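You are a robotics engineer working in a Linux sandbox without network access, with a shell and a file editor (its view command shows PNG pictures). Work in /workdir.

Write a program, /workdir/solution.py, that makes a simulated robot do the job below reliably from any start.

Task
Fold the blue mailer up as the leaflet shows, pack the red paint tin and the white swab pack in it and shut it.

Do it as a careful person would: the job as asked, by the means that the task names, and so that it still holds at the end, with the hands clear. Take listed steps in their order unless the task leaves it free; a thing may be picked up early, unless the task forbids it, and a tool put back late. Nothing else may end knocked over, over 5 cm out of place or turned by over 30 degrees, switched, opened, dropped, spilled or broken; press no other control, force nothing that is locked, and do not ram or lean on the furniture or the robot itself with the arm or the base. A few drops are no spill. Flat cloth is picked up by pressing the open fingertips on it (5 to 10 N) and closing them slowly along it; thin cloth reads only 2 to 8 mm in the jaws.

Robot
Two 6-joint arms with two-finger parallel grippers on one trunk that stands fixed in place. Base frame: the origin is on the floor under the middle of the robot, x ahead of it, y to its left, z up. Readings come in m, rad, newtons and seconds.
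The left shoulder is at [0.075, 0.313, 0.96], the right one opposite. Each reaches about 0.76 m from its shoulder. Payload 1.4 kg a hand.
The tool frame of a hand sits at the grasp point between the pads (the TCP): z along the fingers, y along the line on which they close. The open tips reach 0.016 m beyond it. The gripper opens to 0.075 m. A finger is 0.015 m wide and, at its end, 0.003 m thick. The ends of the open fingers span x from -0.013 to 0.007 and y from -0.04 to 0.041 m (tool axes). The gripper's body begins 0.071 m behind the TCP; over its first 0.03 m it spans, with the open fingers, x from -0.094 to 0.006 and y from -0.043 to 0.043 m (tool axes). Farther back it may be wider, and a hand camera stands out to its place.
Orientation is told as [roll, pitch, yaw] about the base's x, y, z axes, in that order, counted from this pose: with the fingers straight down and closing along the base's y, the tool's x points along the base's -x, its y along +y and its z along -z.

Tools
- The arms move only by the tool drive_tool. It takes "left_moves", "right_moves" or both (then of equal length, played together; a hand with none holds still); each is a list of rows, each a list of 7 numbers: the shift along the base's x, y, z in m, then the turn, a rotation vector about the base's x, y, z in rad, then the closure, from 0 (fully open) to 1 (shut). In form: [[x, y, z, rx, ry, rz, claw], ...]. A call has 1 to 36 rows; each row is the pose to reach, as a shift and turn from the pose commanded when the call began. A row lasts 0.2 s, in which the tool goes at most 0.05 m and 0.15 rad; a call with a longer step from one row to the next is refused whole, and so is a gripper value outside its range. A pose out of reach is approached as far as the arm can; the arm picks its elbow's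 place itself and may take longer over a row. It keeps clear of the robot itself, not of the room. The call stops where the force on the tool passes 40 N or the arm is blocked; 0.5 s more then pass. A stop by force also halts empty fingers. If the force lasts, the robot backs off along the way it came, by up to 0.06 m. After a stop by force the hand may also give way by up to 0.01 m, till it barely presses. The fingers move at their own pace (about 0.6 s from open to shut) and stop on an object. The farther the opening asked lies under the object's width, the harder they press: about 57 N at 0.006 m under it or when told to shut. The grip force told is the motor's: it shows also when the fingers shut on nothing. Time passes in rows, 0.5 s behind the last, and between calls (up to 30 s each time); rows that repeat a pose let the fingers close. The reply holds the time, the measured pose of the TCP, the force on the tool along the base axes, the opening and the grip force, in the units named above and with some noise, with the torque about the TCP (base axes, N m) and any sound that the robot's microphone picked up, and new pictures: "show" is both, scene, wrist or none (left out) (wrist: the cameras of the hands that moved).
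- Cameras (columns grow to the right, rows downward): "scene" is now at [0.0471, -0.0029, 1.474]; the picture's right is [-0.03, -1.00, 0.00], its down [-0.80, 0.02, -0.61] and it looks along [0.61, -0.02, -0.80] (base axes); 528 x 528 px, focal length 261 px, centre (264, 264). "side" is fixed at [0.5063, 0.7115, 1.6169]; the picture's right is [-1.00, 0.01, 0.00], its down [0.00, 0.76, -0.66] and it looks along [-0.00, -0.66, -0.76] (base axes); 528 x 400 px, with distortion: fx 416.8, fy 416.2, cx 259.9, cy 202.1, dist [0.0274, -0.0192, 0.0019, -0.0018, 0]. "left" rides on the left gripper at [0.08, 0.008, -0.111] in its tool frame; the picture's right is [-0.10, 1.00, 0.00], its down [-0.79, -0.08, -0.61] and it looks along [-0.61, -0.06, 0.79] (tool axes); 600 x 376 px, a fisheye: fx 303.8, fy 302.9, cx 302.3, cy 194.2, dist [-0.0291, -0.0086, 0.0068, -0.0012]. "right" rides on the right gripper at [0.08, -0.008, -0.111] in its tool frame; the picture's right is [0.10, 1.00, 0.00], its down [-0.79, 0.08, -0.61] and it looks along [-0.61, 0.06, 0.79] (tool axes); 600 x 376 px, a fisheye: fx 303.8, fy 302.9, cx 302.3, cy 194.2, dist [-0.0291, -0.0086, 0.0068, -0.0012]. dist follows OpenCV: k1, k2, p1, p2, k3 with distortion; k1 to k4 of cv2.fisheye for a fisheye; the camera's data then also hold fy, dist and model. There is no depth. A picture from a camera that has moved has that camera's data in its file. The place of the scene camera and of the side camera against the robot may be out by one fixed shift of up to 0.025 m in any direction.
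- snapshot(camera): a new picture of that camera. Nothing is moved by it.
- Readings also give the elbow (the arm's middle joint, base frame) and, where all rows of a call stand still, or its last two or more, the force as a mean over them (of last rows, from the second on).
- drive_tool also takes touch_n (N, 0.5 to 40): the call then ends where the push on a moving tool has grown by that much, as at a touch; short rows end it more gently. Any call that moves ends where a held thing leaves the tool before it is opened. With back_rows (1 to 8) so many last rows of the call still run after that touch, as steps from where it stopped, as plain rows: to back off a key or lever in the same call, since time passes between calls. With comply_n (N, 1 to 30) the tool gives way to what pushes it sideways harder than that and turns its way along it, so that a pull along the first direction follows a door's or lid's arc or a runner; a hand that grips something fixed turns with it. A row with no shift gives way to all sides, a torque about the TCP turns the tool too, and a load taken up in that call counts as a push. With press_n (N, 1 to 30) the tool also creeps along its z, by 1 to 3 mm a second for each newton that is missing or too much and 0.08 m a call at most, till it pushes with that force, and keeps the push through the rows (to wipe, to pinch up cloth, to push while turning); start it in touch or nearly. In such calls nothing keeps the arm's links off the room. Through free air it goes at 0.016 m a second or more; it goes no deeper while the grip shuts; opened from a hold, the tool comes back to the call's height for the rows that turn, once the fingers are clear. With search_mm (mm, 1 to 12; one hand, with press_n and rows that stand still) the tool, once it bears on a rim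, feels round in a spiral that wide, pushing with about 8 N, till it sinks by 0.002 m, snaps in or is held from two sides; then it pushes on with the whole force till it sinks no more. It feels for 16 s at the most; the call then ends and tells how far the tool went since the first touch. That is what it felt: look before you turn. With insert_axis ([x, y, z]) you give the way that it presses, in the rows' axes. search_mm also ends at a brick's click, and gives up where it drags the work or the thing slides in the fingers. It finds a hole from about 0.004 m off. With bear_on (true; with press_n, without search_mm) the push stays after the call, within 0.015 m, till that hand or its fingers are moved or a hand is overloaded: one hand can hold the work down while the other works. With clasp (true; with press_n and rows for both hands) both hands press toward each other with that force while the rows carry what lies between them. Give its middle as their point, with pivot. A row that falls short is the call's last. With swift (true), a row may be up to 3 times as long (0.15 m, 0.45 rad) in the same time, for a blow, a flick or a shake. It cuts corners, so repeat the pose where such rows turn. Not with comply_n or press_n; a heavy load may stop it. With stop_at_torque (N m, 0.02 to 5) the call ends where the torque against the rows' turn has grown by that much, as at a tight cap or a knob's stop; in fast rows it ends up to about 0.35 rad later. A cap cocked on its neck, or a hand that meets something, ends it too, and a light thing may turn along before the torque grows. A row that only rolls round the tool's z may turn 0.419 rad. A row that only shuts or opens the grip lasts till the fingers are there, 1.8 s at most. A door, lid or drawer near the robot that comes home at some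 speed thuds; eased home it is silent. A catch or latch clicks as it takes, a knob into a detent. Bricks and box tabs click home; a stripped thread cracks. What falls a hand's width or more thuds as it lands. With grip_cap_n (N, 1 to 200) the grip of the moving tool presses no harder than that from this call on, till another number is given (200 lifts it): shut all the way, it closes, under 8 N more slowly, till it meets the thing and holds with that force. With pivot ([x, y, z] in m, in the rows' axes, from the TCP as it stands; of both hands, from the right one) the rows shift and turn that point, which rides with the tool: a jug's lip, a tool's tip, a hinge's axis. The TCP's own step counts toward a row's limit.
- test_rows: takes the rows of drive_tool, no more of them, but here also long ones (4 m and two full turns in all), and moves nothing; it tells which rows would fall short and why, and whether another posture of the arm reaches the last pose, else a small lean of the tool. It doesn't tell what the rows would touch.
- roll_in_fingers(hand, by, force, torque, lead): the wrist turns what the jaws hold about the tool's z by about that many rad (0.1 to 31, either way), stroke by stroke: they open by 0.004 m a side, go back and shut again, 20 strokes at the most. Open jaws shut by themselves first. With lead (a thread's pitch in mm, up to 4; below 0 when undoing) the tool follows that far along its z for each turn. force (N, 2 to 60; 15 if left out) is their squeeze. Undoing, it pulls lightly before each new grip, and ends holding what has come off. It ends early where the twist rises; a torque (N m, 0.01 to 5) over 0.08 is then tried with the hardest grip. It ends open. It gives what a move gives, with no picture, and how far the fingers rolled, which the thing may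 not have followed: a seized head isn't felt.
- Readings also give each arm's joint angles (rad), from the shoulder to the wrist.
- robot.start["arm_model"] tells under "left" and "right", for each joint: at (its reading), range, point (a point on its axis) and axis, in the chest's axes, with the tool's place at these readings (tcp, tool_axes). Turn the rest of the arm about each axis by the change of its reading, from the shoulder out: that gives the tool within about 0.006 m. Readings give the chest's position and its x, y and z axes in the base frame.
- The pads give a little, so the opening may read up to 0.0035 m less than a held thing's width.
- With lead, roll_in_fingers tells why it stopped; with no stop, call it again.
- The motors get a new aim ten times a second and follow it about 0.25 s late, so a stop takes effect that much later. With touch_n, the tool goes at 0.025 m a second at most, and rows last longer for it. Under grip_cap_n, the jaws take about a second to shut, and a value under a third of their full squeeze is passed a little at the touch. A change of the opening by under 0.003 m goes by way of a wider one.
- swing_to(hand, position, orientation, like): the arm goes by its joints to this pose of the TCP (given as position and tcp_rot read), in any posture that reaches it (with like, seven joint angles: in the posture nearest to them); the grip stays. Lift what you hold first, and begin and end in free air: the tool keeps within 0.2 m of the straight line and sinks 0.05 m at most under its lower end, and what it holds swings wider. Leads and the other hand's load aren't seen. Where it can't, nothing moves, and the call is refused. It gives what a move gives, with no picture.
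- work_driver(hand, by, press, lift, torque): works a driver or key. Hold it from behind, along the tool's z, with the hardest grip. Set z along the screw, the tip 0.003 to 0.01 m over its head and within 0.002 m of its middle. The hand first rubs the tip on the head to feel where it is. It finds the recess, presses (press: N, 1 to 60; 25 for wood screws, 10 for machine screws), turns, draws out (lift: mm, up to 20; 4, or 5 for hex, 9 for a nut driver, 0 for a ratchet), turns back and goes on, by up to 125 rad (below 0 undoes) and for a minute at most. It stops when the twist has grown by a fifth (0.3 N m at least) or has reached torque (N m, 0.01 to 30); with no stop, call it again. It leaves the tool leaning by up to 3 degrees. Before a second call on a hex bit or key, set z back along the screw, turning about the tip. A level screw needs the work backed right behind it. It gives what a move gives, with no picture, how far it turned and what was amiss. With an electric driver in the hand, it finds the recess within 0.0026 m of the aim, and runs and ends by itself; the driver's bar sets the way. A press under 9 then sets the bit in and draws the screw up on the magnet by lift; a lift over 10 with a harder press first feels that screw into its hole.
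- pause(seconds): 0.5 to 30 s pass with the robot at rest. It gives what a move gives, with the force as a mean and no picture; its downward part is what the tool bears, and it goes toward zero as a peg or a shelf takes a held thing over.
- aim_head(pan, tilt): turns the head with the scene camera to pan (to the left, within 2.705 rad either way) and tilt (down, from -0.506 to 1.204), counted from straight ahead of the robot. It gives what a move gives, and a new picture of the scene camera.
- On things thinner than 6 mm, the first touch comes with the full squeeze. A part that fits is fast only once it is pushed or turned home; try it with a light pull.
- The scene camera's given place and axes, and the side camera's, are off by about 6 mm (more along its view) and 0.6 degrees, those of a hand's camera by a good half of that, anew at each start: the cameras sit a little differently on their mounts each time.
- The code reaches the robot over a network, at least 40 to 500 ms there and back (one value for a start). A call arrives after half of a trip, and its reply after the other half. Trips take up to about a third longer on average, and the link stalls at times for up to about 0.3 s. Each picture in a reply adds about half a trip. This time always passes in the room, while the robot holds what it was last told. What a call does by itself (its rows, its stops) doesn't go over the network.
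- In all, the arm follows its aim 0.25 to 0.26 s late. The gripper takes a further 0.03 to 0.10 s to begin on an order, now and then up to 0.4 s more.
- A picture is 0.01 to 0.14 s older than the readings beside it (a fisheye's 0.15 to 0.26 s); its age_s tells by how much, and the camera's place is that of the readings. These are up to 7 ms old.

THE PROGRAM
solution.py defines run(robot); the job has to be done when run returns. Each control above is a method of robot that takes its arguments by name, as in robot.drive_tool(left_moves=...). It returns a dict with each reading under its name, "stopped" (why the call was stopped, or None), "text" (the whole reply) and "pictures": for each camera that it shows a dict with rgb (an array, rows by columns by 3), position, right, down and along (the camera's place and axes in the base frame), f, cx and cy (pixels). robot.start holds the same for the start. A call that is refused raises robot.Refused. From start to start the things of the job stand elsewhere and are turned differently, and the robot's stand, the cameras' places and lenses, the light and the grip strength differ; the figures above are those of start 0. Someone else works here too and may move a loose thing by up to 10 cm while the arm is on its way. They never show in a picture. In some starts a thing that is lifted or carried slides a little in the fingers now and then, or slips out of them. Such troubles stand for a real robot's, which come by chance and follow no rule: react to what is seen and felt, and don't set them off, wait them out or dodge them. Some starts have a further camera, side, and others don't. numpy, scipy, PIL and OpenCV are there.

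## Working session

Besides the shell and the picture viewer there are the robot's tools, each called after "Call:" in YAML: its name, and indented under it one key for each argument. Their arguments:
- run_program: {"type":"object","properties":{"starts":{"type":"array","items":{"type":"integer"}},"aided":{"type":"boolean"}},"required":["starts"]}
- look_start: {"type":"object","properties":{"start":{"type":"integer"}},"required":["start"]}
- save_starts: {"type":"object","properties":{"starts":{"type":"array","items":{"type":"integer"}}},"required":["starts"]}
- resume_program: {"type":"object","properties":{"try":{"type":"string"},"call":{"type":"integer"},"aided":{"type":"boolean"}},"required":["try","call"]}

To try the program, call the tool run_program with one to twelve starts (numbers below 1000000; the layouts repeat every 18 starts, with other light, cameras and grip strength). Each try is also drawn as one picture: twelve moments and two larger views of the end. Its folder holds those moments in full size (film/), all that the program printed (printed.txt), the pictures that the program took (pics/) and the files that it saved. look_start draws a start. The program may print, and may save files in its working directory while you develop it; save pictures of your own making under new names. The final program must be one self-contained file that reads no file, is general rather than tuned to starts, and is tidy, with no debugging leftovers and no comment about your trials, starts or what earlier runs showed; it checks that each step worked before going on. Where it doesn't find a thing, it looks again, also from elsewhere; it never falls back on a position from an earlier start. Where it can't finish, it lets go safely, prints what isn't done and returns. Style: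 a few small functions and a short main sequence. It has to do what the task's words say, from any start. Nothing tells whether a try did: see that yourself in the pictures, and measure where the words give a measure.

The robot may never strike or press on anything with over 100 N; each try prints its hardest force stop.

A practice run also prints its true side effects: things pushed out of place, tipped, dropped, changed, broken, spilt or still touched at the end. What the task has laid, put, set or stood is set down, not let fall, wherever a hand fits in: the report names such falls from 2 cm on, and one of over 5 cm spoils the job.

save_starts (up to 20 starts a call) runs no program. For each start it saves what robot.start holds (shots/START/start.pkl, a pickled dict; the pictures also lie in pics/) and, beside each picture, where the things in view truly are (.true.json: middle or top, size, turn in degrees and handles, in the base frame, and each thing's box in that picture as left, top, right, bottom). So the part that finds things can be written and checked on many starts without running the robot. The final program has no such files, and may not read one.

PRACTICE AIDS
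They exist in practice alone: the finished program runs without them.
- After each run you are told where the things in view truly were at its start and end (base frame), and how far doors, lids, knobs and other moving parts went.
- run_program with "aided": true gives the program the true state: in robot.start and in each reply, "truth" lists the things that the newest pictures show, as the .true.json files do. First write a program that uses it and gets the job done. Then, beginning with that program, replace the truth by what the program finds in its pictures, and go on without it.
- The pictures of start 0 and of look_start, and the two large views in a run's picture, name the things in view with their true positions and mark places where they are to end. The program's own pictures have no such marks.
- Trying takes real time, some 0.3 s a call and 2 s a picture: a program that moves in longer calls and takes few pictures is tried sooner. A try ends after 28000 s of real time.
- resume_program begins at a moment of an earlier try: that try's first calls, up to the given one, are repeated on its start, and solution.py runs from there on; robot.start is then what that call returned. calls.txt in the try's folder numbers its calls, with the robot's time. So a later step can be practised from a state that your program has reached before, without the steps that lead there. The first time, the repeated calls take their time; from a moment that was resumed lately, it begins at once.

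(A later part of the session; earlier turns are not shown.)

```bash
cd /workdir; cat dev/core.py
```

```text
import contextlib
import copy
import re

import cv2
import numpy as np
from scipy.ndimage import map_coordinates
from scipy.spatial.transform import Rotation

HANDS = ('left', 'right')
SIDE = {'left': -1, 'right': 1}
DOWN = np.diag([-1.0, 1.0, -1.0])
UP = np.array([0.0, 0.0, 1.0])
TIP = (0, 0, 16)
OPEN = 75.0
APEX_X, APEX_Y = 5.0, 2.0


class Trouble(Exception):
    """A step of the job could not be done."""


class Mishap(Trouble):
    """A try has gone wrong; it can be made again."""


# ---------------------------------------------------------------- geometry

def cross(a, b):
    a, b = np.asarray(a, float), np.asarray(b, float)
    return a[..., [1, 2, 0]] * b[..., [2, 0, 1]] - a[..., [2, 0, 1]] * b[..., [1, 2, 0]]


def turn(degrees):
    """Rotation matrix of a rotation vector given in degrees."""
    return cv2.Rodrigues(np.radians(np.array(degrees, float)))[0]


def turn_of(matrix):
    return np.degrees(Rotation.from_matrix(matrix).as_rotvec())


def tool(yaw=0, pitch=0, tilt=0):
    """Hand orientation in the mailer's frame. At zero the fingers point down and close along u,
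    with the camera in front. pitch swings the fingertips toward +v, tilt toward +u."""
    return turn([0, -tilt, 0]) @ turn([pitch, 0, 0]) @ turn([0, 0, 90 + yaw]) @ DOWN


class Way:
    """A point of a path: the point `at` of the tool goes to `place` and presses there with `force`."""

    def __init__(self, place, hand, gap=0, force=(0, 0, 0), at=TIP):
        self.place, self.force, self.at = (np.array(vector, float) for vector in (place, force, at))
        self.hand, self.gap = hand, gap

    def but(self, **changes):
        return Way(**{**vars(self), **changes})

    def moved(self, *shift, **changes):
        return self.but(place=self.place + shift, **changes)


# ---------------------------------------------------------------- arms

class Arm:
    """Kinematics of one arm, with a model of its soft, sticky and slightly bent joints."""
    JOINTS = [0, 1, 3, 4, 5, 6]
    STIFFNESS = np.radians([65, 65, 65, 15, 10, 10])        # N m per degree
    FRICTION = np.array([0.22, 0.68, 0.5, 0.45, 0.5, 0.42])  # degrees of lag
    FLEX = np.array([0.08, 0.09, 0.04, 0.3, 0.2, 0.2])      # degrees per N m, not in the readings

    def __init__(self, name, start):
        model, chest = start['arm_model'][name], np.array(start['chest position']) * 1000
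        self.name = name
        self.zero = np.degrees(model['at'])[self.JOINTS]
        self.range = np.degrees(model['range'])[self.JOINTS]
        self.points = np.array(model['point'])[self.JOINTS] * 1000 + chest
        self.axes = np.array(model['axis'])[self.JOINTS]
        self.axes /= np.linalg.norm(self.axes, axis=1)[:, None]
        self.tcp = np.array(model['tcp']) * 1000 + chest
        self.frame = Rotation.from_matrix(np.array(model['tool_axes']).T).as_matrix()
        self.offset = np.zeros(6)
        self.gap = min(OPEN, start[name + '_width'] * 1000)
        self.read(start)
        self.relax()

    def read(self, reply):
        self.reading = np.degrees(reply[self.name + '_joint angles'])[self.JOINTS]
        self.read_pose = (np.array(reply[self.name + '_position']) * 1000,
                          Rotation.from_euler('xyz', reply[self.name + '_tcp_rot']).as_matrix() @ DOWN)
        self.width = reply[self.name + '_width'] * 1000

    def relax(self):
        """The robot has set its aim to where the hand stands."""
        self.aim, self.goal = self.read_pose, self.reading
        self.slack, self.force, self.at = np.zeros(6), np.zeros(3), np.array(TIP, float)

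    def forward(self, q):
        rot, shift, points, axes = np.eye(3), np.zeros(3), [], []
        for axis, point, angle in zip(self.axes, self.points, q - self.zero):
            points.append(rot @ point + shift)
            axes.append(rot @ axis)
            step = turn(axis * angle)
            shift, rot = shift + rot @ (point - step @ point), rot @ step
        return rot @ self.tcp + shift, rot @ self.frame, np.array(points), np.array(axes)

    def inverse(self, place, hand, q):
        """True joint angles for a pose of the TCP, and by how much it is missed.
        The elbow stays bent, because the stretched arm shakes. At a joint's limit the place counts most."""
        low, high = (self.range + [3, -3]).T + self.offset
        low[2] = 45
        free = np.ones(6, bool)
        for _ in range(40):
            p, rot, points, axes = self.forward(q)
            lever = 200 if free.all() else 40
            miss = np.r_[place - p, lever * np.radians(turn_of(hand @ rot.T))]
            jac = np.vstack([cross(axes, p - points).T, lever * axes.T]) * free
            step = np.degrees(np.linalg.solve(jac.T @ jac + 10 * np.eye(6), jac.T @ miss))
            if np.abs(step).max() < 0.003:
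                break
            blocked = ((q <= low) & (step < 0)) | ((q >= high) & (step > 0))
            free &= ~blocked
            if not blocked.any():
                q = np.clip(q + step * min(1, 20 / np.abs(step).max()), low, high)
        return q, np.linalg.norm(miss)

    def torques(self, q, force, at):
        """Joint torques that the arm's weight brings and that a force at the tool needs."""
        p, rot, points, axes = self.forward(q)
        weight = np.zeros(6)
        for mass, centre, n in ((1.0, points[1:3].mean(0), 2), (1.0, points[2:4].mean(0), 3), (0.35, points[3], 3),
                                (0.35, points[4:].mean(0), 4), (0.8, p + rot @ [-30, 0, -90], 6)):
            weight[:n] -= 9.81 * mass * cross(axes[:n], centre - points[:n])[:, 2]
        return weight / 1000, cross(axes, p + rot @ at - points) @ force / 1000

    def bent(self, q):
        """True joint angles, but for the fixed offsets."""
        weight, push = self.torques(q, self.force, self.at)
        return q + self.FLEX * (weight - push)

    def pose(self, q=None):
        """True pose of the TCP."""
        return self.forward(self.bent(self.reading if q is None else q) + self.offset)[:2]

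    def step(self, place, hand, force, at):
        """Next aim that brings the tool's point `at` truly to `place`, pressing with `force`."""
        q, miss = self.inverse(place - hand @ at, hand, self.bent(self.goal) + self.offset)
        weight, push = self.torques(q, force, at)
        goal = q - self.offset - self.FLEX * (weight - push)
        self.slack = np.clip(self.slack + (goal - self.goal) / 0.15, -1, 1)
        self.goal, self.force, self.at = goal, force, at
        aim = goal + push / self.STIFFNESS + self.FRICTION * self.slack
        return self.forward(np.clip(aim, self.range[:, 0] + 0.5, self.range[:, 1] - 0.5))[:2], miss


# ---------------------------------------------------------------- the mailer

def panels():
    """name: (parent, outward direction, distance of the crease, outline), as the blank lies flat."""
    def both(half):
        return half + [(-u, v) for u, v in half[::-1]]

    table = {
        'base': (None, None, 0, both([(98, -59), (98, 59)])),
        'front': ('base', (0, -1), 59, both([(95, -59), (95, -123), (10.5, -123), (7.5, -115.5), (0.1, -112.5)])),
        'back': ('base', (0, 1), 59, both([(95, 59), (95, 124)])),
        'lid': ('back', (0, 1), 124, both([(87, 124), (87, 239)])),
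        'tuck': ('lid', (0, 1), 239, both([(82, 239), (82, 280), (77, 291), (66, 296)]))}
    ear = [(95, 62.5), (145, 62.5), (148, 65.5), (148, 108), (124, 119.5), (95, 120.5)]
    wing = [(87, 125), (105, 131.5), (118, 143), (130, 158), (142, 177), (142, 215), (87, 231)]
    for hand, s in SIDE.items():
        for name, parent, crease, outline in (
                ('front ear', 'front', 95, [(u, -v) for u, v in ear]),
                ('back ear', 'back', 95, ear),
                ('wing', 'lid', 87, wing),
                ('outer', 'base', 98, [(98, -60), (163.3, -60), (163.3, 60), (98, 60)]),
                ('top', hand + ' outer', 163.3, [(163.3, -56.5), (170, -56.5), (170, 56.5), (163.3, 56.5)]),
                ('inner', hand + ' top', 170, [(170, -56.5), (233, -53.5), (233, 53.5), (170, 56.5)])):
            table[f'{hand} {name}'] = (parent, (s, 0), crease, [(s * u, v) for u, v in outline])
    return table


def outline_points(outline, spacing=5):
    """Points along an outline, the outward normal at each, and which of them are corners."""
    corners = np.array(outline, float)
    sense = np.sign(cv2.contourArea(corners.astype(np.float32), True))
    points, normals, is_corner = [], [], []
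    for a, b in zip(corners, np.roll(corners, -1, 0)):
        length = np.linalg.norm(b - a)
        count = max(1, round(length / spacing))
        for k in range(count):
            points.append([*(a + (b - a) * k / count), 0])
            normals.append([sense * (b - a)[1] / length, -sense * (b - a)[0] / length, 0])
            is_corner.append(k == 0)
    return np.array(points), np.array(normals), np.array(is_corner)


PANELS = panels()
CREASES = [*list(PANELS)[1:], 'base']
OUTLINES = [outline_points(panel[3]) for panel in PANELS.values()]
CORNER = np.concatenate([outline[2] for outline in OUTLINES])
CUTS = np.cumsum([len(outline[0]) for outline in OUTLINES])[:-1]


def panel_frames(angles):
    """For each panel, the rotation and shift from the flat blank to the folded mailer.
    The angle of the base tells how far the whole is tipped back on the foot of its back wall."""
    tipped, foot = turn([-angles.get('base', 0), 0, 0]), np.array([0, 59, 0])
    frames = {'base': (tipped, 1.5 * UP + foot - tipped @ foot)}
    for name in CREASES[:-1]:
        parent, (du, dv), crease, _ = PANELS[name]
        angle = angles.get(name, 0)
        rot, shift = frames[parent]
        fold, pivot = turn([dv * angle, -du * angle, 0]), crease * np.array([du, dv, 0])
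        frames[name] = rot @ fold, shift + rot @ (pivot - fold @ pivot)
    return frames


# ---------------------------------------------------------------- pictures

class Picture:
    """A camera picture, sorted into the mailer's blue, bright background and the rest."""

    def __init__(self, name, data, arm=None):
        self.name, self.data, self.arm = name, data, arm
        self.place = np.array(data['position']) * 1000
        self.axes = np.array([data['right'], data['down'], data['along']], float)
        rgb = data['rgb'].astype(np.float32)
        self.chroma = np.maximum(rgb[..., 2] - rgb[..., 0], -30)
        tint, light = (rgb[..., 2] - rgb[..., 0]) / (rgb.sum(2) + 30), rgb.sum(2)
        self.clear = np.ones(light.shape, np.uint8)
        self.dark = (tint < 0.06) & (light < 0.55 * np.percentile(light, 85))
        if arm:
            self.joints, self.width = arm.bent(arm.reading), arm.width
            self.read_pose, self.model_pose = arm.read_pose, arm.forward(arm.reading)[:2]
            self.hide_fingers()
        self.blue = ((tint > 0.09) * self.clear).astype(np.float32)
        self.ground = ((tint < 0.01) * (light > 0.4 * np.percentile(light, 80)) * self.clear).astype(np.float32)
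        _, labels, stats, _ = cv2.connectedComponentsWithStats(self.ground.astype(np.uint8))
        self.vote = (self.blue - self.ground * (stats[labels, cv2.CC_STAT_AREA] > 0.015 * light.size))[::2, ::2]

    def hide_fingers(self):
        place, hand = self.read_pose
        sections = ((16, -9, 3), (-12, -30, 9), (-37, -55, 20), (-55, -94, 28), (-80, -94, 28))
        parts = [[(x, s * (self.width / 2 + y), z) for z, back, thick in sections for x in (6, back)
                  for y in (0, thick)] for s in (-1, 1)]
        parts.append([(x, y, z) for x in (10, -94) for y in np.linspace(-58, 58, 7) for z in (-66, -105)])
        for part in parts:
            pixels = self.project(np.array(part) @ hand.T + place, self.place, self.axes)
            cv2.fillConvexPoly(self.clear, cv2.convexHull(pixels.astype(np.int32)), 0)
        self.clear = cv2.erode(self.clear, np.ones((21, 21), np.uint8))

    def fingertips(self, errors):
        """Pixels of the two fingertips, given the errors of the camera's mount."""
        place, hand = self.read_pose
        tips = np.array([(APEX_X, s * (self.width / 2 + APEX_Y), 16) for s in (-1, 1)]) @ hand.T + place
        return self.project(tips, self.place + hand @ errors[3:6], self.axes @ turn(hand @ errors[:3]).T)

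    def find_fingertips(self):
        """Pixels at which the two dark fingers end."""
        solid = cv2.morphologyEx(self.dark.astype(np.uint8), cv2.MORPH_OPEN, np.ones((3, 3), np.uint8))
        found = []
        for column, row in self.fingertips(np.zeros(6)).astype(int):
            labels = cv2.connectedComponents(solid[row - 35:row + 45, column - 40:column + 40])[1]
            rows, columns = np.nonzero(labels == np.bincount(labels[-1], minlength=2)[1:].argmax() + 1)
            top = rows <= rows.min() + 2 if len(rows) else []
            found.append((columns[top].mean() + column - 40, rows.min() + row - 35) if len(rows) else (np.nan,) * 2)
        return np.array(found)

    def camera(self, errors):
        """True place and axes of the camera, given the errors of its mount and of its arm's joints."""
        if not self.arm:
            return self.place + errors[3:6], self.axes @ turn(errors[:3]).T
        (p0, r0), (p1, r1) = self.model_pose, self.arm.forward(self.joints + errors[6:12])[:2]
        place, hand = self.read_pose
        swing = r1 @ r0.T
        return (place + p1 - p0 + swing @ (self.place - place + hand @ errors[3:6]),
                self.axes @ (swing @ turn(hand @ errors[:3])).T)

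    def project(self, points, place, axes):
        data = self.data
        x, y, z = np.moveaxis((points - place) @ axes.T, -1, 0)
        if data.get('model') == 'fisheye':
            radius = np.hypot(x, y) + 1e-9
            angle = np.arctan2(radius, z)
            scale = angle * np.polyval([*data['dist'][::-1], 1], np.minimum(angle, 1.3) ** 2) / radius
        else:
            scale = 1 / np.maximum(z, 1)
        return np.stack([data['cx'] + data['f'] * x * scale, data['cy'] + data.get('fy', data['f']) * y * scale], -1)

    def cover(self, pixels, scale=1.0):
        """Mask of the mailer's panels, whose outline points lie at these pixels."""
        mask = np.zeros(np.ceil(np.array(self.blue.shape) * scale).astype(int), np.uint8)
        for outline in np.split(np.clip(pixels * scale * 8, -3e4, 3e4).astype(np.int32), CUTS):
            cv2.fillPoly(mask, [outline], 1, shift=3)
        return mask

    def find_edges(self, pixels, normals, reach):
        """Along each normal, the distance to where blue gives way to background, and whether it does."""
        span = np.arange(-reach.max() - 4, reach.max() + 4, 0.5)
        where = pixels[:, None] + span[:, None] * normals[:, None]
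        chroma, blue, ground = (map_coordinates(layer, [where[..., 1], where[..., 0]], order=1)
                                for layer in (self.chroma, self.blue, self.ground))
        fall = (chroma[:, 6:-10] - chroma[:, 10:-6]) * (blue[:, 3:-13] > 0.5)
        fall *= (np.maximum(ground[:, 13:-3], ground[:, 16:]) > 0.5) * (np.abs(span[8:-8]) <= reach[:, None])
< truncated lines 306-400 >
...scores = [score(x) for x in tries]
                    if max(scores) > best:
                        best, self.mean = max(scores), tries[np.argmax(scores)]

    def agreement(self, picture):
        """Share of the mailer's expected shape in a picture that is blue and not background."""
        votes = picture.vote[picture.cover(self.pixels(picture, self.mean), 0.5) > 0]
        return (np.sum(votes > 0) + 1) / (np.sum(votes != 0) + 1)

    def edge_terms(self, picture, x, root, reach):
        """Misfit of the mailer's outline in a picture (pixels) and its derivative by the state."""
        pixels = self.pixels(picture, x)
        along = np.concatenate([np.roll(p, -1, 0) - p for p in np.split(pixels, CUTS)])
        normals = along[:, ::-1] * [1, -1] / (np.linalg.norm(along, axis=1)[:, None] + 1e-9)
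        normals *= np.where(((self.pixels(picture, x, 1) - pixels) * normals).sum(1) < 0, -1, 1)[:, None]
        free = 1 - picture.cover(pixels).astype(np.float32)
        use = ~CORNER & (np.linalg.norm(along, axis=1) > 0.5)
        for distance in (2.5, 5):
            use &= map_coordinates(free, (pixels + distance * normals).T[::-1], order=0) > 0
        jac = np.zeros((use.sum(), len(x)))
        if not use.any():
            return np.zeros(0), jac
        for i in np.r_[self.CAMERA[picture.name], self.SHAKE, self.TRUNK, self.POSE, self.ANGLES]:
            if self.cov[i, i] < 0.01:
                continue
            moved = self.pixels(picture, x + 0.01 * np.eye(len(x))[i])
            jac[:, i] = ((moved - pixels) * normals)[use].sum(1) / 0.01
        jac[:, self.BLEED[picture.name]] = -1
        jac, pixels = jac @ root, pixels - x[self.BLEED[picture.name]] * normals
        reach = np.minimum(reach, 3 + 3 * np.linalg.norm(jac, axis=1))
        misfit, found = picture.find_edges(pixels[use], normals[use], reach)
        return misfit[found], jac[found]

    def fit_mount(self, pictures):
        """Place a hand's camera by where it sees that hand's own open fingertips."""
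        picture, index = pictures[0], self.CAMERA[pictures[0].name][:6]
        seen = np.nanmedian([p.find_fingertips() for p in pictures], axis=0)
        expected, jac = picture.fingertips(self.mean[index]), np.zeros((4, len(self.mean)))
        for i, change in zip(index, np.eye(6)):
            jac[:, i] = (picture.fingertips(self.mean[index] + 0.1 * change) - expected).ravel() / 0.1
        misfit, spread = (seen - expected).ravel(), jac @ self.cov @ jac.T + 2 * np.eye(4)
        if misfit @ np.linalg.solve(spread, misfit) < 30:
            gain = self.cov @ jac.T @ np.linalg.inv(spread)
            self.mean, self.cov = self.mean + gain @ misfit, self.cov - gain @ jac @ self.cov

    def update(self, pictures, rough=False):
        """Fit the state to pictures. Returns how many outline points of each agree with it."""
        self.reset(self.SHAKE, 0, 0.15)
        values, vectors = np.linalg.eigh(self.cov)
        root = vectors * np.sqrt(np.maximum(values, 0))
        z = self.search(pictures, root) if rough else np.zeros(len(root))
        for reach in (18, 12, 8, 5, 3, 3)[0 if rough else 1:]:
            terms = [self.edge_terms(picture, self.mean + root @ z, root, reach) for picture in pictures]
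            misfit, jac = (np.concatenate(part) for part in zip(*terms))
            step = np.zeros(len(z))
            for _ in range(5):
                weight = 0.3 / (1 + ((misfit - jac @ step) / max(0.8, reach / 5)) ** 2) / max(1, reach / 5) ** 2
                normal = jac.T @ (jac * weight[:, None]) + np.eye(len(z))
                step = np.linalg.solve(normal, jac.T @ (weight * misfit) - z)
            z = z + step
        self.mean, self.cov = self.mean + root @ z, root @ np.linalg.solve(normal, root.T)
        return [int((np.abs(misfit) < 1.5).sum()) for misfit, _ in terms]


# ---------------------------------------------------------------- the robot

class Worker:
    """Moves both hands in the mailer's frame and keeps the belief up to date."""

    def __init__(self, robot):
        self.robot = robot
        self.arms = {name: Arm(name, robot.start) for name in HANDS}
        self.belief = Belief()
        self.reply, self.pictures = robot.start, []
        self.place, self.placed = (350, 0), False
        self.holder = self.pinch = None
        self.loose, self.clicks = [], 0

    def frame(self):
        """Origin and axes in which paths are given: the mailer's or, until it lies there, those of its work place."""
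        x = self.belief.mean.copy()
        if not self.placed:
            x[Belief.POSE[[0, 1, 3]]] = *self.place, -90
        return self.belief.frame(x)

    def tip(self, name, at=TIP):
        """Where a point of a hand truly is, in the mailer's frame."""
        (place, hand), (origin, frame) = self.arms[name].pose(), self.frame()
        return (place + hand @ at - origin) @ frame

    def here(self, name, at=None):
        """The last path point of a hand."""
        arm, (origin, frame) = self.arms[name], self.frame()
        place, hand = arm.pose(arm.goal)
        at = arm.at if at is None else np.array(at, float)
        return Way((place + hand @ at - origin) @ frame, frame.T @ hand, arm.gap, arm.force @ frame, at)

    def leg(self, ends, speed):
        """Aims, row by row, for the hands to go straight to these path points together."""
        origin, frame = self.frame()
        starts = {name: self.here(name, end.at) for name, end in ends.items()}
        swings = {name: turn_of(end.hand @ starts[name].hand.T) for name, end in ends.items()}
        count = int(np.ceil(max(max(np.linalg.norm(end.place - starts[name].place) / speed,
                                    np.linalg.norm(swings[name]) / min(6.5, speed * 0.6),
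                                    np.linalg.norm(end.force - starts[name].force) / 2.5, 0.1)
                                for name, end in ends.items())))
        rows = []
        for share in np.arange(1, count + 1) / count:
            row = {}
            for name, end in ends.items():
                arm, start = self.arms[name], starts[name]
                place = start.place + share * (end.place - start.place)
                force = start.force + share * (end.force - start.force)
                aim, miss = arm.step(origin + frame @ place, frame @ turn(share * swings[name]) @ start.hand,
                                     frame @ force, start.at)
                self.note_miss(name, miss)
                arm.gap = start.gap + share * (end.gap - start.gap)
                row[name] = (*aim, arm.gap)
            rows.append(row)
        return rows

    def note_miss(self, name, miss):
        pass

    def move(self, speed=30, hold=0, **paths):
        """Drive the hands along paths, point by point together; speed is in mm a row."""
        options = {key: paths.pop(key) for key in list(paths) if key not in HANDS}
        rows = []
        for i in range(max(map(len, paths.values()))):
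            rows += self.leg({name: path[i] for name, path in paths.items() if i < len(path)},
                             speed[min(i, len(speed) - 1)] if np.ndim(speed) else speed)
        self.play(rows + [{}] * hold, options)

    def play(self, rows, options):
        """Send rows of aims in calls that the robot accepts. Card that gives way between the fingers
        ends a call early: then go on."""
        moving = {name for row in rows for name in row} or HANDS
        for _ in range(12):
            last, fine = {name: (*arm.aim, arm.gap) for name, arm in self.arms.items()}, []
            stay, last = last, {name: last[name] for name in moving}
            for row in rows:
                row = {**last, **row}
                swings = {name: turn_of(row[name][1] @ last[name][1].T) for name in row}
                count = int(1 + max(max(np.linalg.norm(row[name][0] - last[name][0]) / 48,
                                        np.linalg.norm(swings[name]) / 8.4) for name in row))
                for share in np.arange(1, count + 1) / count:
                    fine.append({name: (last[name][0] + share * (row[name][0] - last[name][0]),
                                        turn(share * swings[name]) @ last[name][1], row[name][2]) for name in row})
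                last = row
            done = self.send(fine[:36], options)
            if done == len(fine):
                return
            rows = fine[done:]
            if self.reply['stopped']:
                moving, rows = HANDS, [{**stay, **row} for row in rows]

    def send(self, rows, options):
        """One call of the robot; returns how many of its rows are done."""
        moves = {}
        for name in rows[0]:
            place, hand = self.arms[name].aim
            moves[name + '_moves'] = [[*map(float, (row[name][0] - place) / 1000),
                                       *map(float, np.radians(turn_of(row[name][1] @ hand.T))),
                                       float(np.clip(1 - row[name][2] / OPEN, 0, 1))] for row in rows]
        reply = self.reply = self.robot.drive_tool(**moves, **options)
        self.clicks += reply['text'].count('click')
        for name, arm in self.arms.items():
            arm.read(reply)
            arm.aim = arm.read_pose if reply['stopped'] else rows[-1].get(name, arm.aim)[:2]
        early = re.search(r'row (\d+).*left the tool', reply['stopped'] or '')
        if early:
            return max(0, min(int(early[1]), len(rows)) - 2)
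        if reply['stopped']:
            for arm in self.arms.values():
                arm.relax()
        if reply['stopped'] or 'out of reach' in reply['text']:
            raise Mishap('a hand was stopped')
        return len(rows)

    def settle(self):
        """With both hands in free air, take out what is left between the aims and the hands."""
        for arm in self.arms.values():
            (p0, r0), (p1, r1) = arm.forward(arm.goal)[:2], arm.forward(arm.reading)[:2]
            if np.linalg.norm(p1 - p0) > 3.5:
                arm.aim, arm.goal = (arm.aim[0] + p1 - p0, r1 @ r0.T @ arm.aim[1]), arm.reading

    def picture(self, name):
        return Picture(name, self.robot.snapshot(camera=name)['pictures'][name], self.arms.get(name))

    def look(self, *cameras, rough=False):
        """Fit the belief to new pictures. If they do not agree with it, search again for a mailer
        that has been moved. Returns whether they agree."""
        self.pictures, fits = [self.picture(name) for name in cameras], []
        for doubt in ((0, 0), (50, 12)):
            belief = copy.deepcopy(self.belief)
            belief.loosen(*doubt)
            if not rough or any(doubt):
                belief.sweep(self.pictures)
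            support = [belief.update([picture], rough)[0] for picture in self.pictures]
            agreement = np.mean([belief.agreement(picture) for picture in self.pictures])
            fits.append((sum(support) * agreement ** 4, agreement, belief))
            self.note_fit(support, agreement)
            if agreement > 0.92:
                break
        _, agreement, belief = max(fits, key=lambda fit: fit[0])
        self.belief.mean, self.belief.cov = belief.mean, belief.cov
        self.recalibrate()
        return agreement > 0.85

    def note_fit(self, support, agreement):
        pass

    def recalibrate(self):
        for name, arm in self.arms.items():
            arm.offset = self.belief.mean[Belief.CAMERA[name][6:]]


def find_blank(worker):
    """First guess at the flat blank's pose from the scene camera, then a fit to its outline."""
    belief, picture = worker.belief, worker.picture('scene')
    count, labels, stats, _ = cv2.connectedComponentsWithStats(picture.blue.astype(np.uint8))
    if count < 2:
        return False
    rows, columns = np.nonzero(labels == 1 + stats[1:, cv2.CC_STAT_AREA].argmax())
    data = picture.data
    rays = np.c_[(columns - data['cx']) / data['f'], (rows - data['cy']) / data['f'], np.ones(len(rows))] @ picture.axes
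    depths = (belief.mean[belief.POSE[2]] - picture.place[2]) / np.minimum(rays[:, 2], -0.1)
    middle = np.average(picture.place + depths[:, None] * rays, axis=0, weights=depths ** 3)
    guesses = []
    for yaw in range(-180, 180, 6):
        x = belief.mean.copy()
        x[belief.POSE[[0, 1, 3]]] = *(middle - turn(yaw * UP) @ [0, 55, 0])[:2], yaw
        guesses.append((belief.overlap(picture, x), *x[belief.POSE[[0, 1, 3]]]))
    belief.reset(belief.POSE[[0, 1, 3]], max(guesses)[1:], [30, 30, 6])
    return belief.update([picture], rough=True)[0] > 120


# ---------------------------------------------------------------- the things to pack

ITEMS = {'tin': (120, 52, 19), 'swab pack': (82, 50, 20)}


def find_item(worker, picture, item, height=0):
    """Middle (u, v) of an item that lies at this height and the direction of its length, or None."""
    length, width, thickness = ITEMS[item]
    (origin, frame), (place, axes) = worker.frame(), worker.belief.camera(picture)
    grid = np.stack(np.meshgrid(np.arange(-700, 700, 2.0), np.arange(-300, 450, 2.0), height + thickness / 2), -1)[:, :, 0]
    points = grid @ frame.T + origin
    pixels = picture.project(points, place, axes).astype(np.float32)
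    seen = cv2.remap(picture.clear, pixels, None, cv2.INTER_NEAREST) * ((points - place) @ axes[2] > 30) > 0
    rgb = cv2.remap(cv2.blur(picture.data['rgb'], (2, 2)), pixels + 0.5, None, cv2.INTER_LINEAR).astype(np.float32)
    light = rgb.sum(2) + 30
    redness, tint = (rgb[..., 0] - rgb[..., 1]) / light, (rgb[..., 2] - rgb[..., 0]) / light
    desk = seen & (tint < -0.02) & (np.hypot(grid[..., 0], 2 * grid[..., 1] - 200) < 480)
    if desk.sum() < 500:
        return None
    redness, light = redness - np.median(redness[desk]), light / np.median(light[desk])
    if item == 'tin':
        mark = body = redness > 0.11
    else:
        mark = (redness < -0.07) & (rgb[..., 1] > rgb[..., 2] + 3)
        body = mark | (tint > np.median(tint[desk]) + 0.035) & (tint < 0.05) & (light > 0.6)
    mask = cv2.morphologyEx((body & seen).astype(np.uint8), cv2.MORPH_OPEN, np.ones((3, 3), np.uint8))
    mask = cv2.morphologyEx(mask, cv2.MORPH_CLOSE, np.ones((7, 7), np.uint8))
    best = (0.5, None)
    for contour in cv2.findContours(mask, cv2.RETR_EXTERNAL, cv2.CHAIN_APPROX_SIMPLE)[0]:
        (column, row), sides, angle = cv2.minAreaRect(contour)
        middle = grid[0, 0, :2] + [2 * column, 2 * row]
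        angle += 90 * (sides[1] > sides[0])
        eye = ((place - origin) @ frame - [*middle, height]) @ turn(angle * UP)
        misfit = np.abs(np.log((2 * np.sort(sides)[::-1] + 2) / ([length, width] + thickness * np.abs(eye[:2] / eye[2])))).sum()
        inside = cv2.drawContours(np.zeros_like(mask), [contour], 0, 1, -1) > 0 if misfit < best[0] else None
        if inside is not None and mark[inside].mean() > 0.04:
            best = misfit, (*middle, angle)
    return best[1]
```

```bash
cd /workdir; sed -n 1,450p dev/steps.py
```

```text
# ---------------------------------------------------------------- the job

def mirrored(way):
    """A right-hand path point for the left hand."""
    flip, swap = np.diag([-1.0, 1, 1]), np.diag([1.0, -1, 1])
    key = tuple(np.round(np.abs(way.place), 3)); HINT['m', key] = {k.replace('right', 'left'): v for k, v in HINT.get(key, {}).items()}
    return Way(flip @ way.place, flip @ way.hand @ swap, way.gap, flip @ way.force, swap @ way.at)


def sided(name, path):
    return path if name == 'right' else [mirrored(way) for way in path]


def both(path):
    return {name: sided(name, path) for name in HANDS}


def outer_tip(gap):
    """Inner front corner of the right hand's right fingertip."""
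    return 5, -gap / 2, 16


def calibrate(worker):
    """Look at the flat blank with both hand cameras from several postures."""
    views = {name: [] for name in HANDS}
    for i, (place, hand) in enumerate((((130, 60, 150), tool(40, 20, -10)), ((120, 40, 90), tool(70, 0, -45)),
                                       ((150, 130, 70), tool(30, 45, 0)), ((130, 90, 70), tool(0, 15, 0)))):
        worker.move(**both([Way(place, hand, OPEN)]), hold=1)
        worker.look(*HANDS, rough=i < 2)
        for picture in worker.pictures:
            views[picture.name].append(picture)
    for pictures in views.values():
        worker.belief.fit_mount(pictures)
    worker.recalibrate()


def arc(crease, radius, angle):
    """Point at this distance from an upward-folding crease at u = crease, and the way out along the panel."""
    out = np.array([np.cos(np.radians(angle)), 0, np.sin(np.radians(angle))])
    return np.array([crease, 0, 1.5]) + radius * out, out


def on(panel, u, v, angles):
    """Where a point on the outer face of the blank lies with the creases at these angles, and the way inward."""
    rot, shift = panel_frames(angles)[panel]
    return rot @ [u, v, -1.5] + shift, rot[:, 2]


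def sprung(peak):
    """Angle to which a crease springs back."""
    return 0.56 * (peak - 10)


def rest_height(hand, gap=0):
    """Height of the middle of the fingertips when their lowest corner is at zero."""
    return -min(hand[2] @ [x, y * (gap / 2 + 3), 0] for x in (-9, 6) for y in (-1, 1))


def reach(worker, name, u, v):
    """Level distance of a point of the mailer's frame from the foot of an arm."""
    origin, frame = worker.belief.frame()
    return np.linalg.norm((origin + frame @ [u, v, 0] - worker.arms[name].points[0])[:2])


def distance(worker):
    """How far ahead of the robot the mailer lies."""
    return worker.belief.mean[Belief.POSE[0]]


def clamp(worker, u, v, force):
    """Set one finger of each open hand on the table beside two opposite edges and clamp the blank between them."""
    land, press = {}, {}
    for name, s in SIDE.items():
        pitch = np.clip((reach(worker, name, s * (u - 37), v) - 400) / 4, -12, 36)
        way = Way((u + 8, v, 0), tool(0, pitch, -7), 46, at=(5 if pitch > 0 else -8, -23, 16))
        land[name] = sided(name, [way.moved(0, 0, 35), way.moved(0, 0, 5), way.moved(0, 0, -2), way.but(force=(0, 0, -3))])
        press[name] = sided(name, [way.moved(-6, 0, 0, force=(-force, 0, -3))])
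    worker.move(speed=(30, 15, 4), **land)
    worker.move(speed=3, hold=1, **press)
    span = worker.tip('right', press['right'][0].at)[0] - worker.tip('left', press['left'][0].at)[0]
    worker.p('SPAN', round(span - 2 * u))
    return {name: path[0] for name, path in press.items()} if span > 2 * u - 16 else None


def let_go(worker, out=15, up=110):
    paths = {}
    for name, s in SIDE.items():
        way = worker.here(name)
        way = way.but(place=worker.tip(name, way.at), force=np.zeros(3))
        paths[name] = [way.moved(s * out, 0, w) for w in (3, up)]
    worker.move(speed=(10, 30), **paths)


def review(worker, *cameras, shift=3, yaw=2, expected=(), spread=18):
    """Look at the mailer, which may have shifted and whose creases may or may not have the expected angles."""
    worker.belief.loosen(shift, yaw)
    for crease, angle in dict(expected).items():
        worker.belief.expect(crease, angle, spread)
    if not worker.look(*cameras, 'scene'):
        worker.p('DISAGREE')
    return worker.belief.angles()


def slide(worker, tolerance=15):
    """Clamp the flat blank by a pair of ears and slide it to its work place, square to the robot."""
    belief, goal, index = worker.belief, worker.place, Belief.POSE[[0, 1, 3]]
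    worker.placed = True
    for _ in range(5):
        *now, yaw = belief.mean[index]
        shift = turn(-yaw * UP) @ [*np.subtract(goal, now), 0]
        if np.linalg.norm(shift) < tolerance and abs(yaw + 90) < tolerance / 3.5 and now[0] > 272:
            return
        far = max(reach(worker, name, s * 111, 80) for name, s in SIDE.items()) > 550
        held = clamp(worker, 148, -75 if far else 80, 7)
        if held:
            paths = {name: [] for name in HANDS}
            for share in np.linspace(0, 1, 6):
                part = turn(share * (-90 - yaw) * UP)
                for name, way in held.items():
                    upright = turn([share * np.clip(shift[1] / 4, min(0, -57 * way.hand[1, 2]), 0), 0, 0])
                    paths[name].append(way.but(place=part @ way.place + share * shift, hand=part @ upright @ way.hand,
                                               force=part @ (way.force * [1, 1, 0.4])))
            worker.move(speed=10, hold=1, **paths)
            belief.mean[index] = *goal, -90
        let_go(worker)
        review(worker, *HANDS, shift=8 + 0.1 * np.linalg.norm(shift), yaw=3 + 0.1 * abs(yaw + 90))
    raise Trouble('the mailer does not slide into place')


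def squeeze_wing(worker):
    """Clamp the lid by its wings and bend the right one up, so that a fingertip can get under it.
    The clamp eases as the wing rises, or the blank would shoot away when the crease gives."""
    held, angle = clamp(worker, 142, 197, 11), 0
    if held:
        way = held['right']
        floor = worker.tip('right', way.at)[2]
        for drive in np.arange(2.5, 6.6, 0.65):
            edge, out = arc(87, 55, angle + 11)[0], arc(87, 55, angle + 6)[1]
            force = -np.interp(angle, (5, 15, 22), (11, 8.5, 7)) * out + drive * np.array([-out[2], 0, out[0]])
            worker.move(speed=2.6, right=[way.but(place=edge + [2, 197, floor - 1.5], hand=turn([0, angle + 6, 0]) @ way.hand, force=force)],
                        left=[held['left'].but(force=(-force[0], 0, -3))])
            angle = np.degrees(np.arcsin(np.clip((worker.tip('right', way.at)[2] - floor) / 55, 0, 1)))
            worker.p('NOW', round(angle))
            if angle > 29:
                break
        worker.snap('scene')
    let_go(worker, 30, 60)
    review(worker, 'right', shift=8, yaw=3, expected={'right wing': sprung(max(10, angle))})
    return angle > 24


def lid_path(angles):
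    """Path on which the shut right hand, behind the lid, carries it and the back wall forward."""
    path = []
    for angle in angles:
        u, along, off, yaw, pitch, tilt = (np.interp(angle, (0, 20, 50, 80, 100, 115, 130, 160), row) for row in (
            (64, 64, 64, 62, 58, 40, 20, 10), (190, 188, 178, 170, 165, 150, 140, 135), (17, 16, 13, 9, 7, 6, 5, 4),
            (0, 0, 0, 0, 5, 20, 40, 50), (20, 14, 10, 2, -10, -12, -12, -10), (-55, -66, -66, -58, -44, -38, -28, -25)))
        place, inward = on('lid', u, along, {'back': angle})
        path.append(hint(Way(place - off * inward, tool(yaw, pitch, tilt), 0, 2.0 * inward + [-1, 0, 0]), back=angle))
    return path


def press(place, hand, force, gap=0):
    """Path that sets the fingertips on the card at (u, v) and bears down."""
    way = Way((*place, 3 + rest_height(hand, gap)), hand, gap)
    return [way.moved(0, 0, 50), way.moved(0, 0, 5), way.moved(0, 0, -1), way.but(force=(0, 0, -force))]


def unpress(worker, name, up=50):
    way = worker.here(name).but(force=np.zeros(3))
    return [way, way.moved(0, 0, up)]


def unloaded(path):
    return [way.but(force=np.zeros(3)) for way in path]


def finger_points(gap):
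    """Points on the two fingers, in the tool's frame."""
    depths = [-55, -37, -12, 16]
    return np.array([(x, s * (gap / 2 + y), z) for z in range(16, -55, -2) for s in (-1, 1)
                     for x in np.linspace(np.interp(z, depths, [-94, -55, -30, -9]), 6, 7)
                     for y in (0, np.interp(z, depths, [27, 17, 8, 3]))])


def against(panel, u, v, angles, hand, push=0, face=1):
    """Path point at which the shut fingers, their tips at (u, v), lie against a panel's outer face (inner: -1)."""
    rot = panel_frames(angles)[panel][0]
    place, inward = on(panel, u, v, angles)
    points = (finger_points(0) - TIP) @ hand.T @ rot + [u, v, 0]
    outline = np.array(PANELS[panel][3], np.float32)
    depth = max(face * w for a, b, w in points if cv2.pointPolygonTest(outline, (a, b), False) >= 0)
    return hint(Way(place + (1.5 - face * (1.5 + depth)) * inward, hand, 0, face * push * inward), **angles)


def blend(angle, knots, *rows):
    return [np.interp(angle, knots, row) for row in rows]


ASIDE = Way((205, 0, 110), tool(75, 20, -15))
AWAY = Way((270, 20, 125), tool(50, 20, -10), OPEN)


def topple_path():
    """Path on which the shut left hand lays the upright lid back on the table, so that the base rears up."""
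    path = []
    for slope in (86, 70, 55, 40, 25, 10, 0):
        pitch, tilt = blend(slope, (0, 86), (25, 45), (25, 45))
        back = max(65, slope)
        path.append(against('lid', -45, 228, {'back': back, 'base': back - slope}, tool(-90, pitch, tilt), face=-1))
    return [path[0].moved(-40, -40, 0)] + path + [path[-1].but(force=(0, 0, -4))]


def grasp_front(base, front, gap=0, depth=22, press=0):
    """The right hand astride the front wall."""
    angles = {'base': base, 'front': front}
    place, inward = on('front', 62, depth - 123, angles)
    return hint(Way(place + 1.5 * inward, turn([90 - base - front, 0, 0]) @ tool(90, 0, -35), gap, (0, 0, -press)), **angles)


def ear_path(wall, slope, angles):
    """Path on which the shut right hand swings an ear in; the wall stands at this slope."""
    path, sign = [], 1 if wall == 'back' else -1
    for angle in angles:
        if wall == 'front':
            yaw, pitch, tilt = blend(angle, (0, 90, 150), (90, 80, 80), (12, 8, -5), (-38, -43, -43))
        else:
            yaw, pitch, tilt = blend(angle, (0, 30, 60, 90), (40, 40, 40, 60), (10, 20, 30, 30), (-50, -50, -38, -26))
        height = 80 + np.interp(angle, (0, 45), (1, 0)) * np.interp(slope, (45, 70), (12, 0))
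        path.append(against(f'right {wall} ear', 132, sign * height, {wall: slope, f'right {wall} ear': angle}, tool(yaw, pitch, tilt), 2))
    return path


def side_way(outer, top, tilt, push, v=-20, gap=0, along=212, pitch=22):
    way = against('right inner', along, v, {'right outer': outer, 'right top': top},
                  tool(0, np.interp(outer, (30, 80), (0, pitch)), tilt), push)
    return way.but(gap=gap, at=(0, gap / 2, 16))


def die(u, w, gap, tilt, force=(0, 0, 0)):
    """The open right hand over its side wall, the inner fingertip at (u, w)."""
    return Way((u, -7, w), tool(0, 30, tilt), gap, force, (0, gap / 2, 16))


def nudge(slope, wing=0):
    """The shut right hand behind the lid's wing, with the back wall at this slope."""
    return against('right wing', 110, 170, {'back': slope, 'right wing': wing}, tool(0, 10, -45), 0.5)


OTHER = {'left': 'right', 'right': 'left'}


def go(worker, name, path, **options):
    """One hand follows a path that is written for the right hand."""
    worker.move(**{name: sided(name, path)}, **options)


def pinches(worker, name):
    """Whether there is card between the shut fingers."""
    return 1.2 < worker.arms[name].width < 5.5


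def take_hold(worker, name):
    """Pinch the front wall from above and stand it upright; then the other hand, if it holds the wall, lets go."""
    lean = 0 if worker.holder else max(0, 65 * np.cos(np.radians(worker.belief.angles()['front'])))
    near = grasp_front(0, 88, 30)
    astride = near.moved(0, -lean / 2, -lean / 7, gap=min(OPEN, 30 + 1.5 * lean))
    above = astride.moved(0, 0, 47)
    paths = {name: sided(name, [above.moved(40, 0, 30), above, astride, near])}
    if worker.holder:
        paths[worker.holder] = [holding(worker, front=88, force=(0, 0, 0))]
    worker.move(speed=(30, 20, 12, 6), **paths)
    go(worker, name, [near.but(gap=0)], hold=2)
    if not pinches(worker, name):
        go(worker, name, [near, above])
        raise Mishap('the front wall is not in the fingers')
    if worker.holder:
        release_front(worker)
    worker.belief.expect('front', 88, 2)
    anchor(worker, name)


def fold_ear(worker, name, wall):
    """Swing an ear in and on almost flat against its wall, so that it springs back to a right angle."""
    slope = worker.belief.angles()[wall]
    if wall == 'back':
        path = ear_path(wall, min(slope, 73), [*range(0, 166, 15), 172])
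        entry = [path[0].moved(70, 10, 50), path[0].moved(40, 18, 5), path[0].moved(0, 18, 0)]
        leave = [path[4].moved(70, -10, 30)]
    else:
        path = ear_path(wall, slope, [*range(0, 151, 15), 160])
        entry, leave = [path[0].moved(20, -15, 60), path[0].moved(0, -10, 0)], []
    go(worker, name, unloaded(entry) + path, speed=(30, 15, 15, 10))
    worker.snap('scene')
    go(worker, name, unloaded(path[-2:3:-1] + leave + [ASIDE]), speed=20)


UNDER = Way((212, -42, 8), tool(0, 10, -55))
RAISE = [(30, -55, 212), (45, -50, 208), (60, -45, 205), (75, -38, 205), (88, -32, 205)]


def raise_path():
    return [side_way(angle, 0, tilt, 1.5, along=along) for angle, tilt, along in RAISE]


def propping(outer, top, along, v, yaw, pitch, tilt, gap, push, prop=0):
    """The open right hand with one fingertip on the side wall and the other toward the back of the lid's wing."""
    way = against('right inner', along, v, {'right outer': outer, 'right top': top}, tool(yaw, pitch, tilt), push)
    return way.but(gap=gap, force=way.force - [0, prop, 0], at=(0, gap / 2, 16))


def turning(top, push, prop=3):
    along, v, yaw, pitch, tilt = blend(top, (0, 25, 40, 55, 72, 90), (210, 211, 208, 200, 192, 186), (2, 7, 9, 10, 10, 10),
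                                       (80, 78, 76, 75, 75, 75), (20, 23, 24, 24, 24, 24), (-58, -58, -60, -60, -60, -60))
    return propping(91, top, along, v, yaw, pitch, tilt, 72, push, prop)


def leaning(top, push):
    """The same without a prop, for the second side."""
    along = np.interp(top, (25, 40, 55, 70, 85, 100), (212, 210, 204, 197, 193, 192))
    return side_way(91, top, top / 7 - 29, push, 0, 66, along, 30)


def turn_top(worker, name, pose):
    """Turn the inner half of the upright side wall level, pushing harder only while its crease does not give.
    The fingertip that lies on it tells how far it has come."""
    def bearing(place):
        return np.arctan2(97 - abs(place[0]), place[2] - 67)

    tops, top, push = np.arange(-10, 121, 10), 0, 4
    bearings = [bearing(pose(angle, 0).place) for angle in tops]
    for _ in range(12):
        work(worker, name, [pose(min(top + 20, 100), push).but(force=pose(top + 8, push).force)], speed=6)
        track(worker)
        last, top = top, np.interp(bearing(worker.tip(name, worker.arms[name].at)), bearings, tops)
        worker.p('TOP', round(top), push)
        if top > 90 or top > 80 and top < last + 7:
            worker.snap('scene')
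            return
        push = min(8, push + 1.2) if top < last + 7 else max(4, push - 1.2)
    worker.snap('scene')
    if not worker.dry: raise Mishap('the side wall does not turn over')


def turn_over_propped(worker, name):
    """Stand the first side wall up and turn its inner half level. Until that half lies over the ears, the back wall
    springs open, so the hand's other finger holds it upright by the lid's wing."""
    work(worker, name, raise_path()[:4], speed=12)
    work(worker, name, [propping(*row, 1) for row in (
        (74, 0, 200, 20, 30, 5, -50, 50), (74, 0, 190, 43, 58, -9, -58, OPEN), (86, 0, 186, 43, 62, -9, -58, OPEN),
        (85, 0, 200, 15, 72, 0, -58, OPEN))] + [turning(0, 2, 2)], speed=(12, 12, 8))
    track(worker)
    worker.snap('scene')
    turn_top(worker, name, turning)
    work(worker, name, [propping(*row, 66, 4.5) for row in (
        (91, 94, 187, 14, 50, 28, -50), (91, 97, 189, 10, 25, 28, -35), (91, 100, 192, 0, 0, 28, -15))], speed=9)
    track(worker)
    worker.snap('scene')


def turn_over(worker, name):
    """Stand the second side wall up and turn its inner half level."""
    work(worker, name, raise_path()[:-1] + [side_way(88, 0, -30, 1.5, -10, 66, pitch=30)], speed=12)
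    track(worker)
    worker.snap('scene')
    turn_top(worker, name, leaning)
    work(worker, name, [leaning(100, 4)], speed=6)


def seat(w, gap, push=0):
    """The right hand lying along its side wall with a finger on either side, the edge of its body at height w."""
    return Way((min(94.5, 99.5 - gap / 2), -26, w), tool(0, 50, 0), gap, (0, 0, -push), (6, 0, -62.5))


def bear_on_side(worker, name, push):
    """Squeeze the rolled side wall flat, which brings its tabs over their slots, and bear down on it.
    If they do not click, the jaws ease meanwhile, because their pads hold the inner half back."""
    arm, clicks = worker.arms[name], worker.clicks
    level = np.clip(worker.tip(name, seat(0, 0).at)[2], 66, 73)
    work(worker, name, [seat(level + 3, arm.gap), seat(level + 3, 0)], 91, speed=4, hold=3)
    tight = arm.width - 0.2
    if tight < 11:
        work(worker, name, [seat(level + 3, tight + 4.5)], 91, hold=1)
        work(worker, name, [seat(level + 3, tight)], 91, hold=2)
        work(worker, name, [seat(level, tight, push)], 91, hold=8)
        worker.snap('scene')
        if worker.clicks < clicks + 2:
            push += np.clip(32 - worker.reply[name + '_contact_force'][2], -4, 4)
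            work(worker, name, [seat(level, tight, push).but(gap=15)], 91, hold=4)
    worker.snap('scene')
    work(worker, name, [seat(level, 22, 3)], speed=4, hold=1)


def lock_side(worker, name):
    """Roll the inner half of the side wall down between the fingers and press it until both its tabs click."""
    clicks = worker.clicks
    work(worker, name, [die(58, 56, 56, -10, (0, 0, -3)), die(62, 46, 44, -3, (2, 0, -2))], speed=6)
    work(worker, name, [die(68, 32, 34, 0, (2, 0, -1)), die(73, 28, 29, 0, (1, 0, 0)), seat(71, 28), seat(68, 28, 3)], speed=6)
    track(worker)
    worker.snap('scene')
    for push in (21, 23, 21, 24, 22):
        with contextlib.suppress(Mishap):
            bear_on_side(worker, name, push)
        if worker.dry: worker.clicks += 2
        if worker.clicks >= clicks + 2:
            for crease, angle in (('outer', 90), ('top', 88), ('inner', 91), ('front ear', 90), ('back ear', 90)):
                worker.belief.expect(f'{name} {crease}', angle, 0.05)
            worker.belief.expect('back', 86, 4)
            break
    clear = seat(75, 30)
    work(worker, name, [clear, clear.moved(0, -15, 70, hand=tool(0, 30, 0)), ASIDE], speed=(8, 20, 30), hold=1)


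def locked(worker, name):
    return worker.belief.angles()[name + ' inner'] > 80


def open_wing(worker, name):
    """Push a wing of the lid back, out of the hands' way, if it stands forward. Returns whether it was back already."""
    angle = review(worker, name, shift=1, yaw=1, expected={name + ' wing': 35}, spread=24)[name + ' wing']
    if worker.dry and (name == 'left' or worker.__dict__.setdefault('opened', 0)): angle = 10; worker.belief.expect(name + ' wing', 10, 3)
    if worker.dry and name == 'right': worker.opened = 1
    if angle < 13:
        return True
    first = max(45, angle + 20)
    path = [against('right wing', 129, 190, {'back': 83, 'right wing': angle}, tool(60, 30, -35), face=-1)
            for angle in (first, first / 2, 0, -30)]
    aside = path[0].moved(60, -40, 0)
    go(worker, name, [aside, path[0].moved(0, -15, 0), *path], speed=(30, 20, 10), hold=1)
    worker.snap('scene')
    go(worker, name, [path[2], path[1].moved(20, -15, 0), ASIDE], speed=(10, 20, 30), hold=1)
    return False


def lower_wing(worker):
    """Push a wing that stands too steep to be a ramp back down."""
    steep = worker.belief.angles()['right wing'] + 25
    path = [against('right wing', 128, 195, {'right wing': angle}, tool(0, 20, tilt), face=-1)
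            for angle, tilt in ((steep, -25), (45, -25), (20, -25), (1, -25))]
    go(worker, 'right', [path[0].moved(0, 0, 45), *path, path[-1].but(force=(0, 0, -3)), path[-1].moved(40, 0, 45)], speed=(30, 15, 10), hold=1)
    worker.snap('scene')


def lift_lid(worker):
    """With a fingertip under the raised wing and then under the lid, bend the back wall up."""
    first = Way((150, 190, 3), tool(0, 20, -55), at=(6, -3, 16))
    worker.move(speed=(30, 10, 4), left=press((-38, -8), tool(-90, np.interp(worker.place[0], (285, 330), (6, 10)), 5), 20))
```

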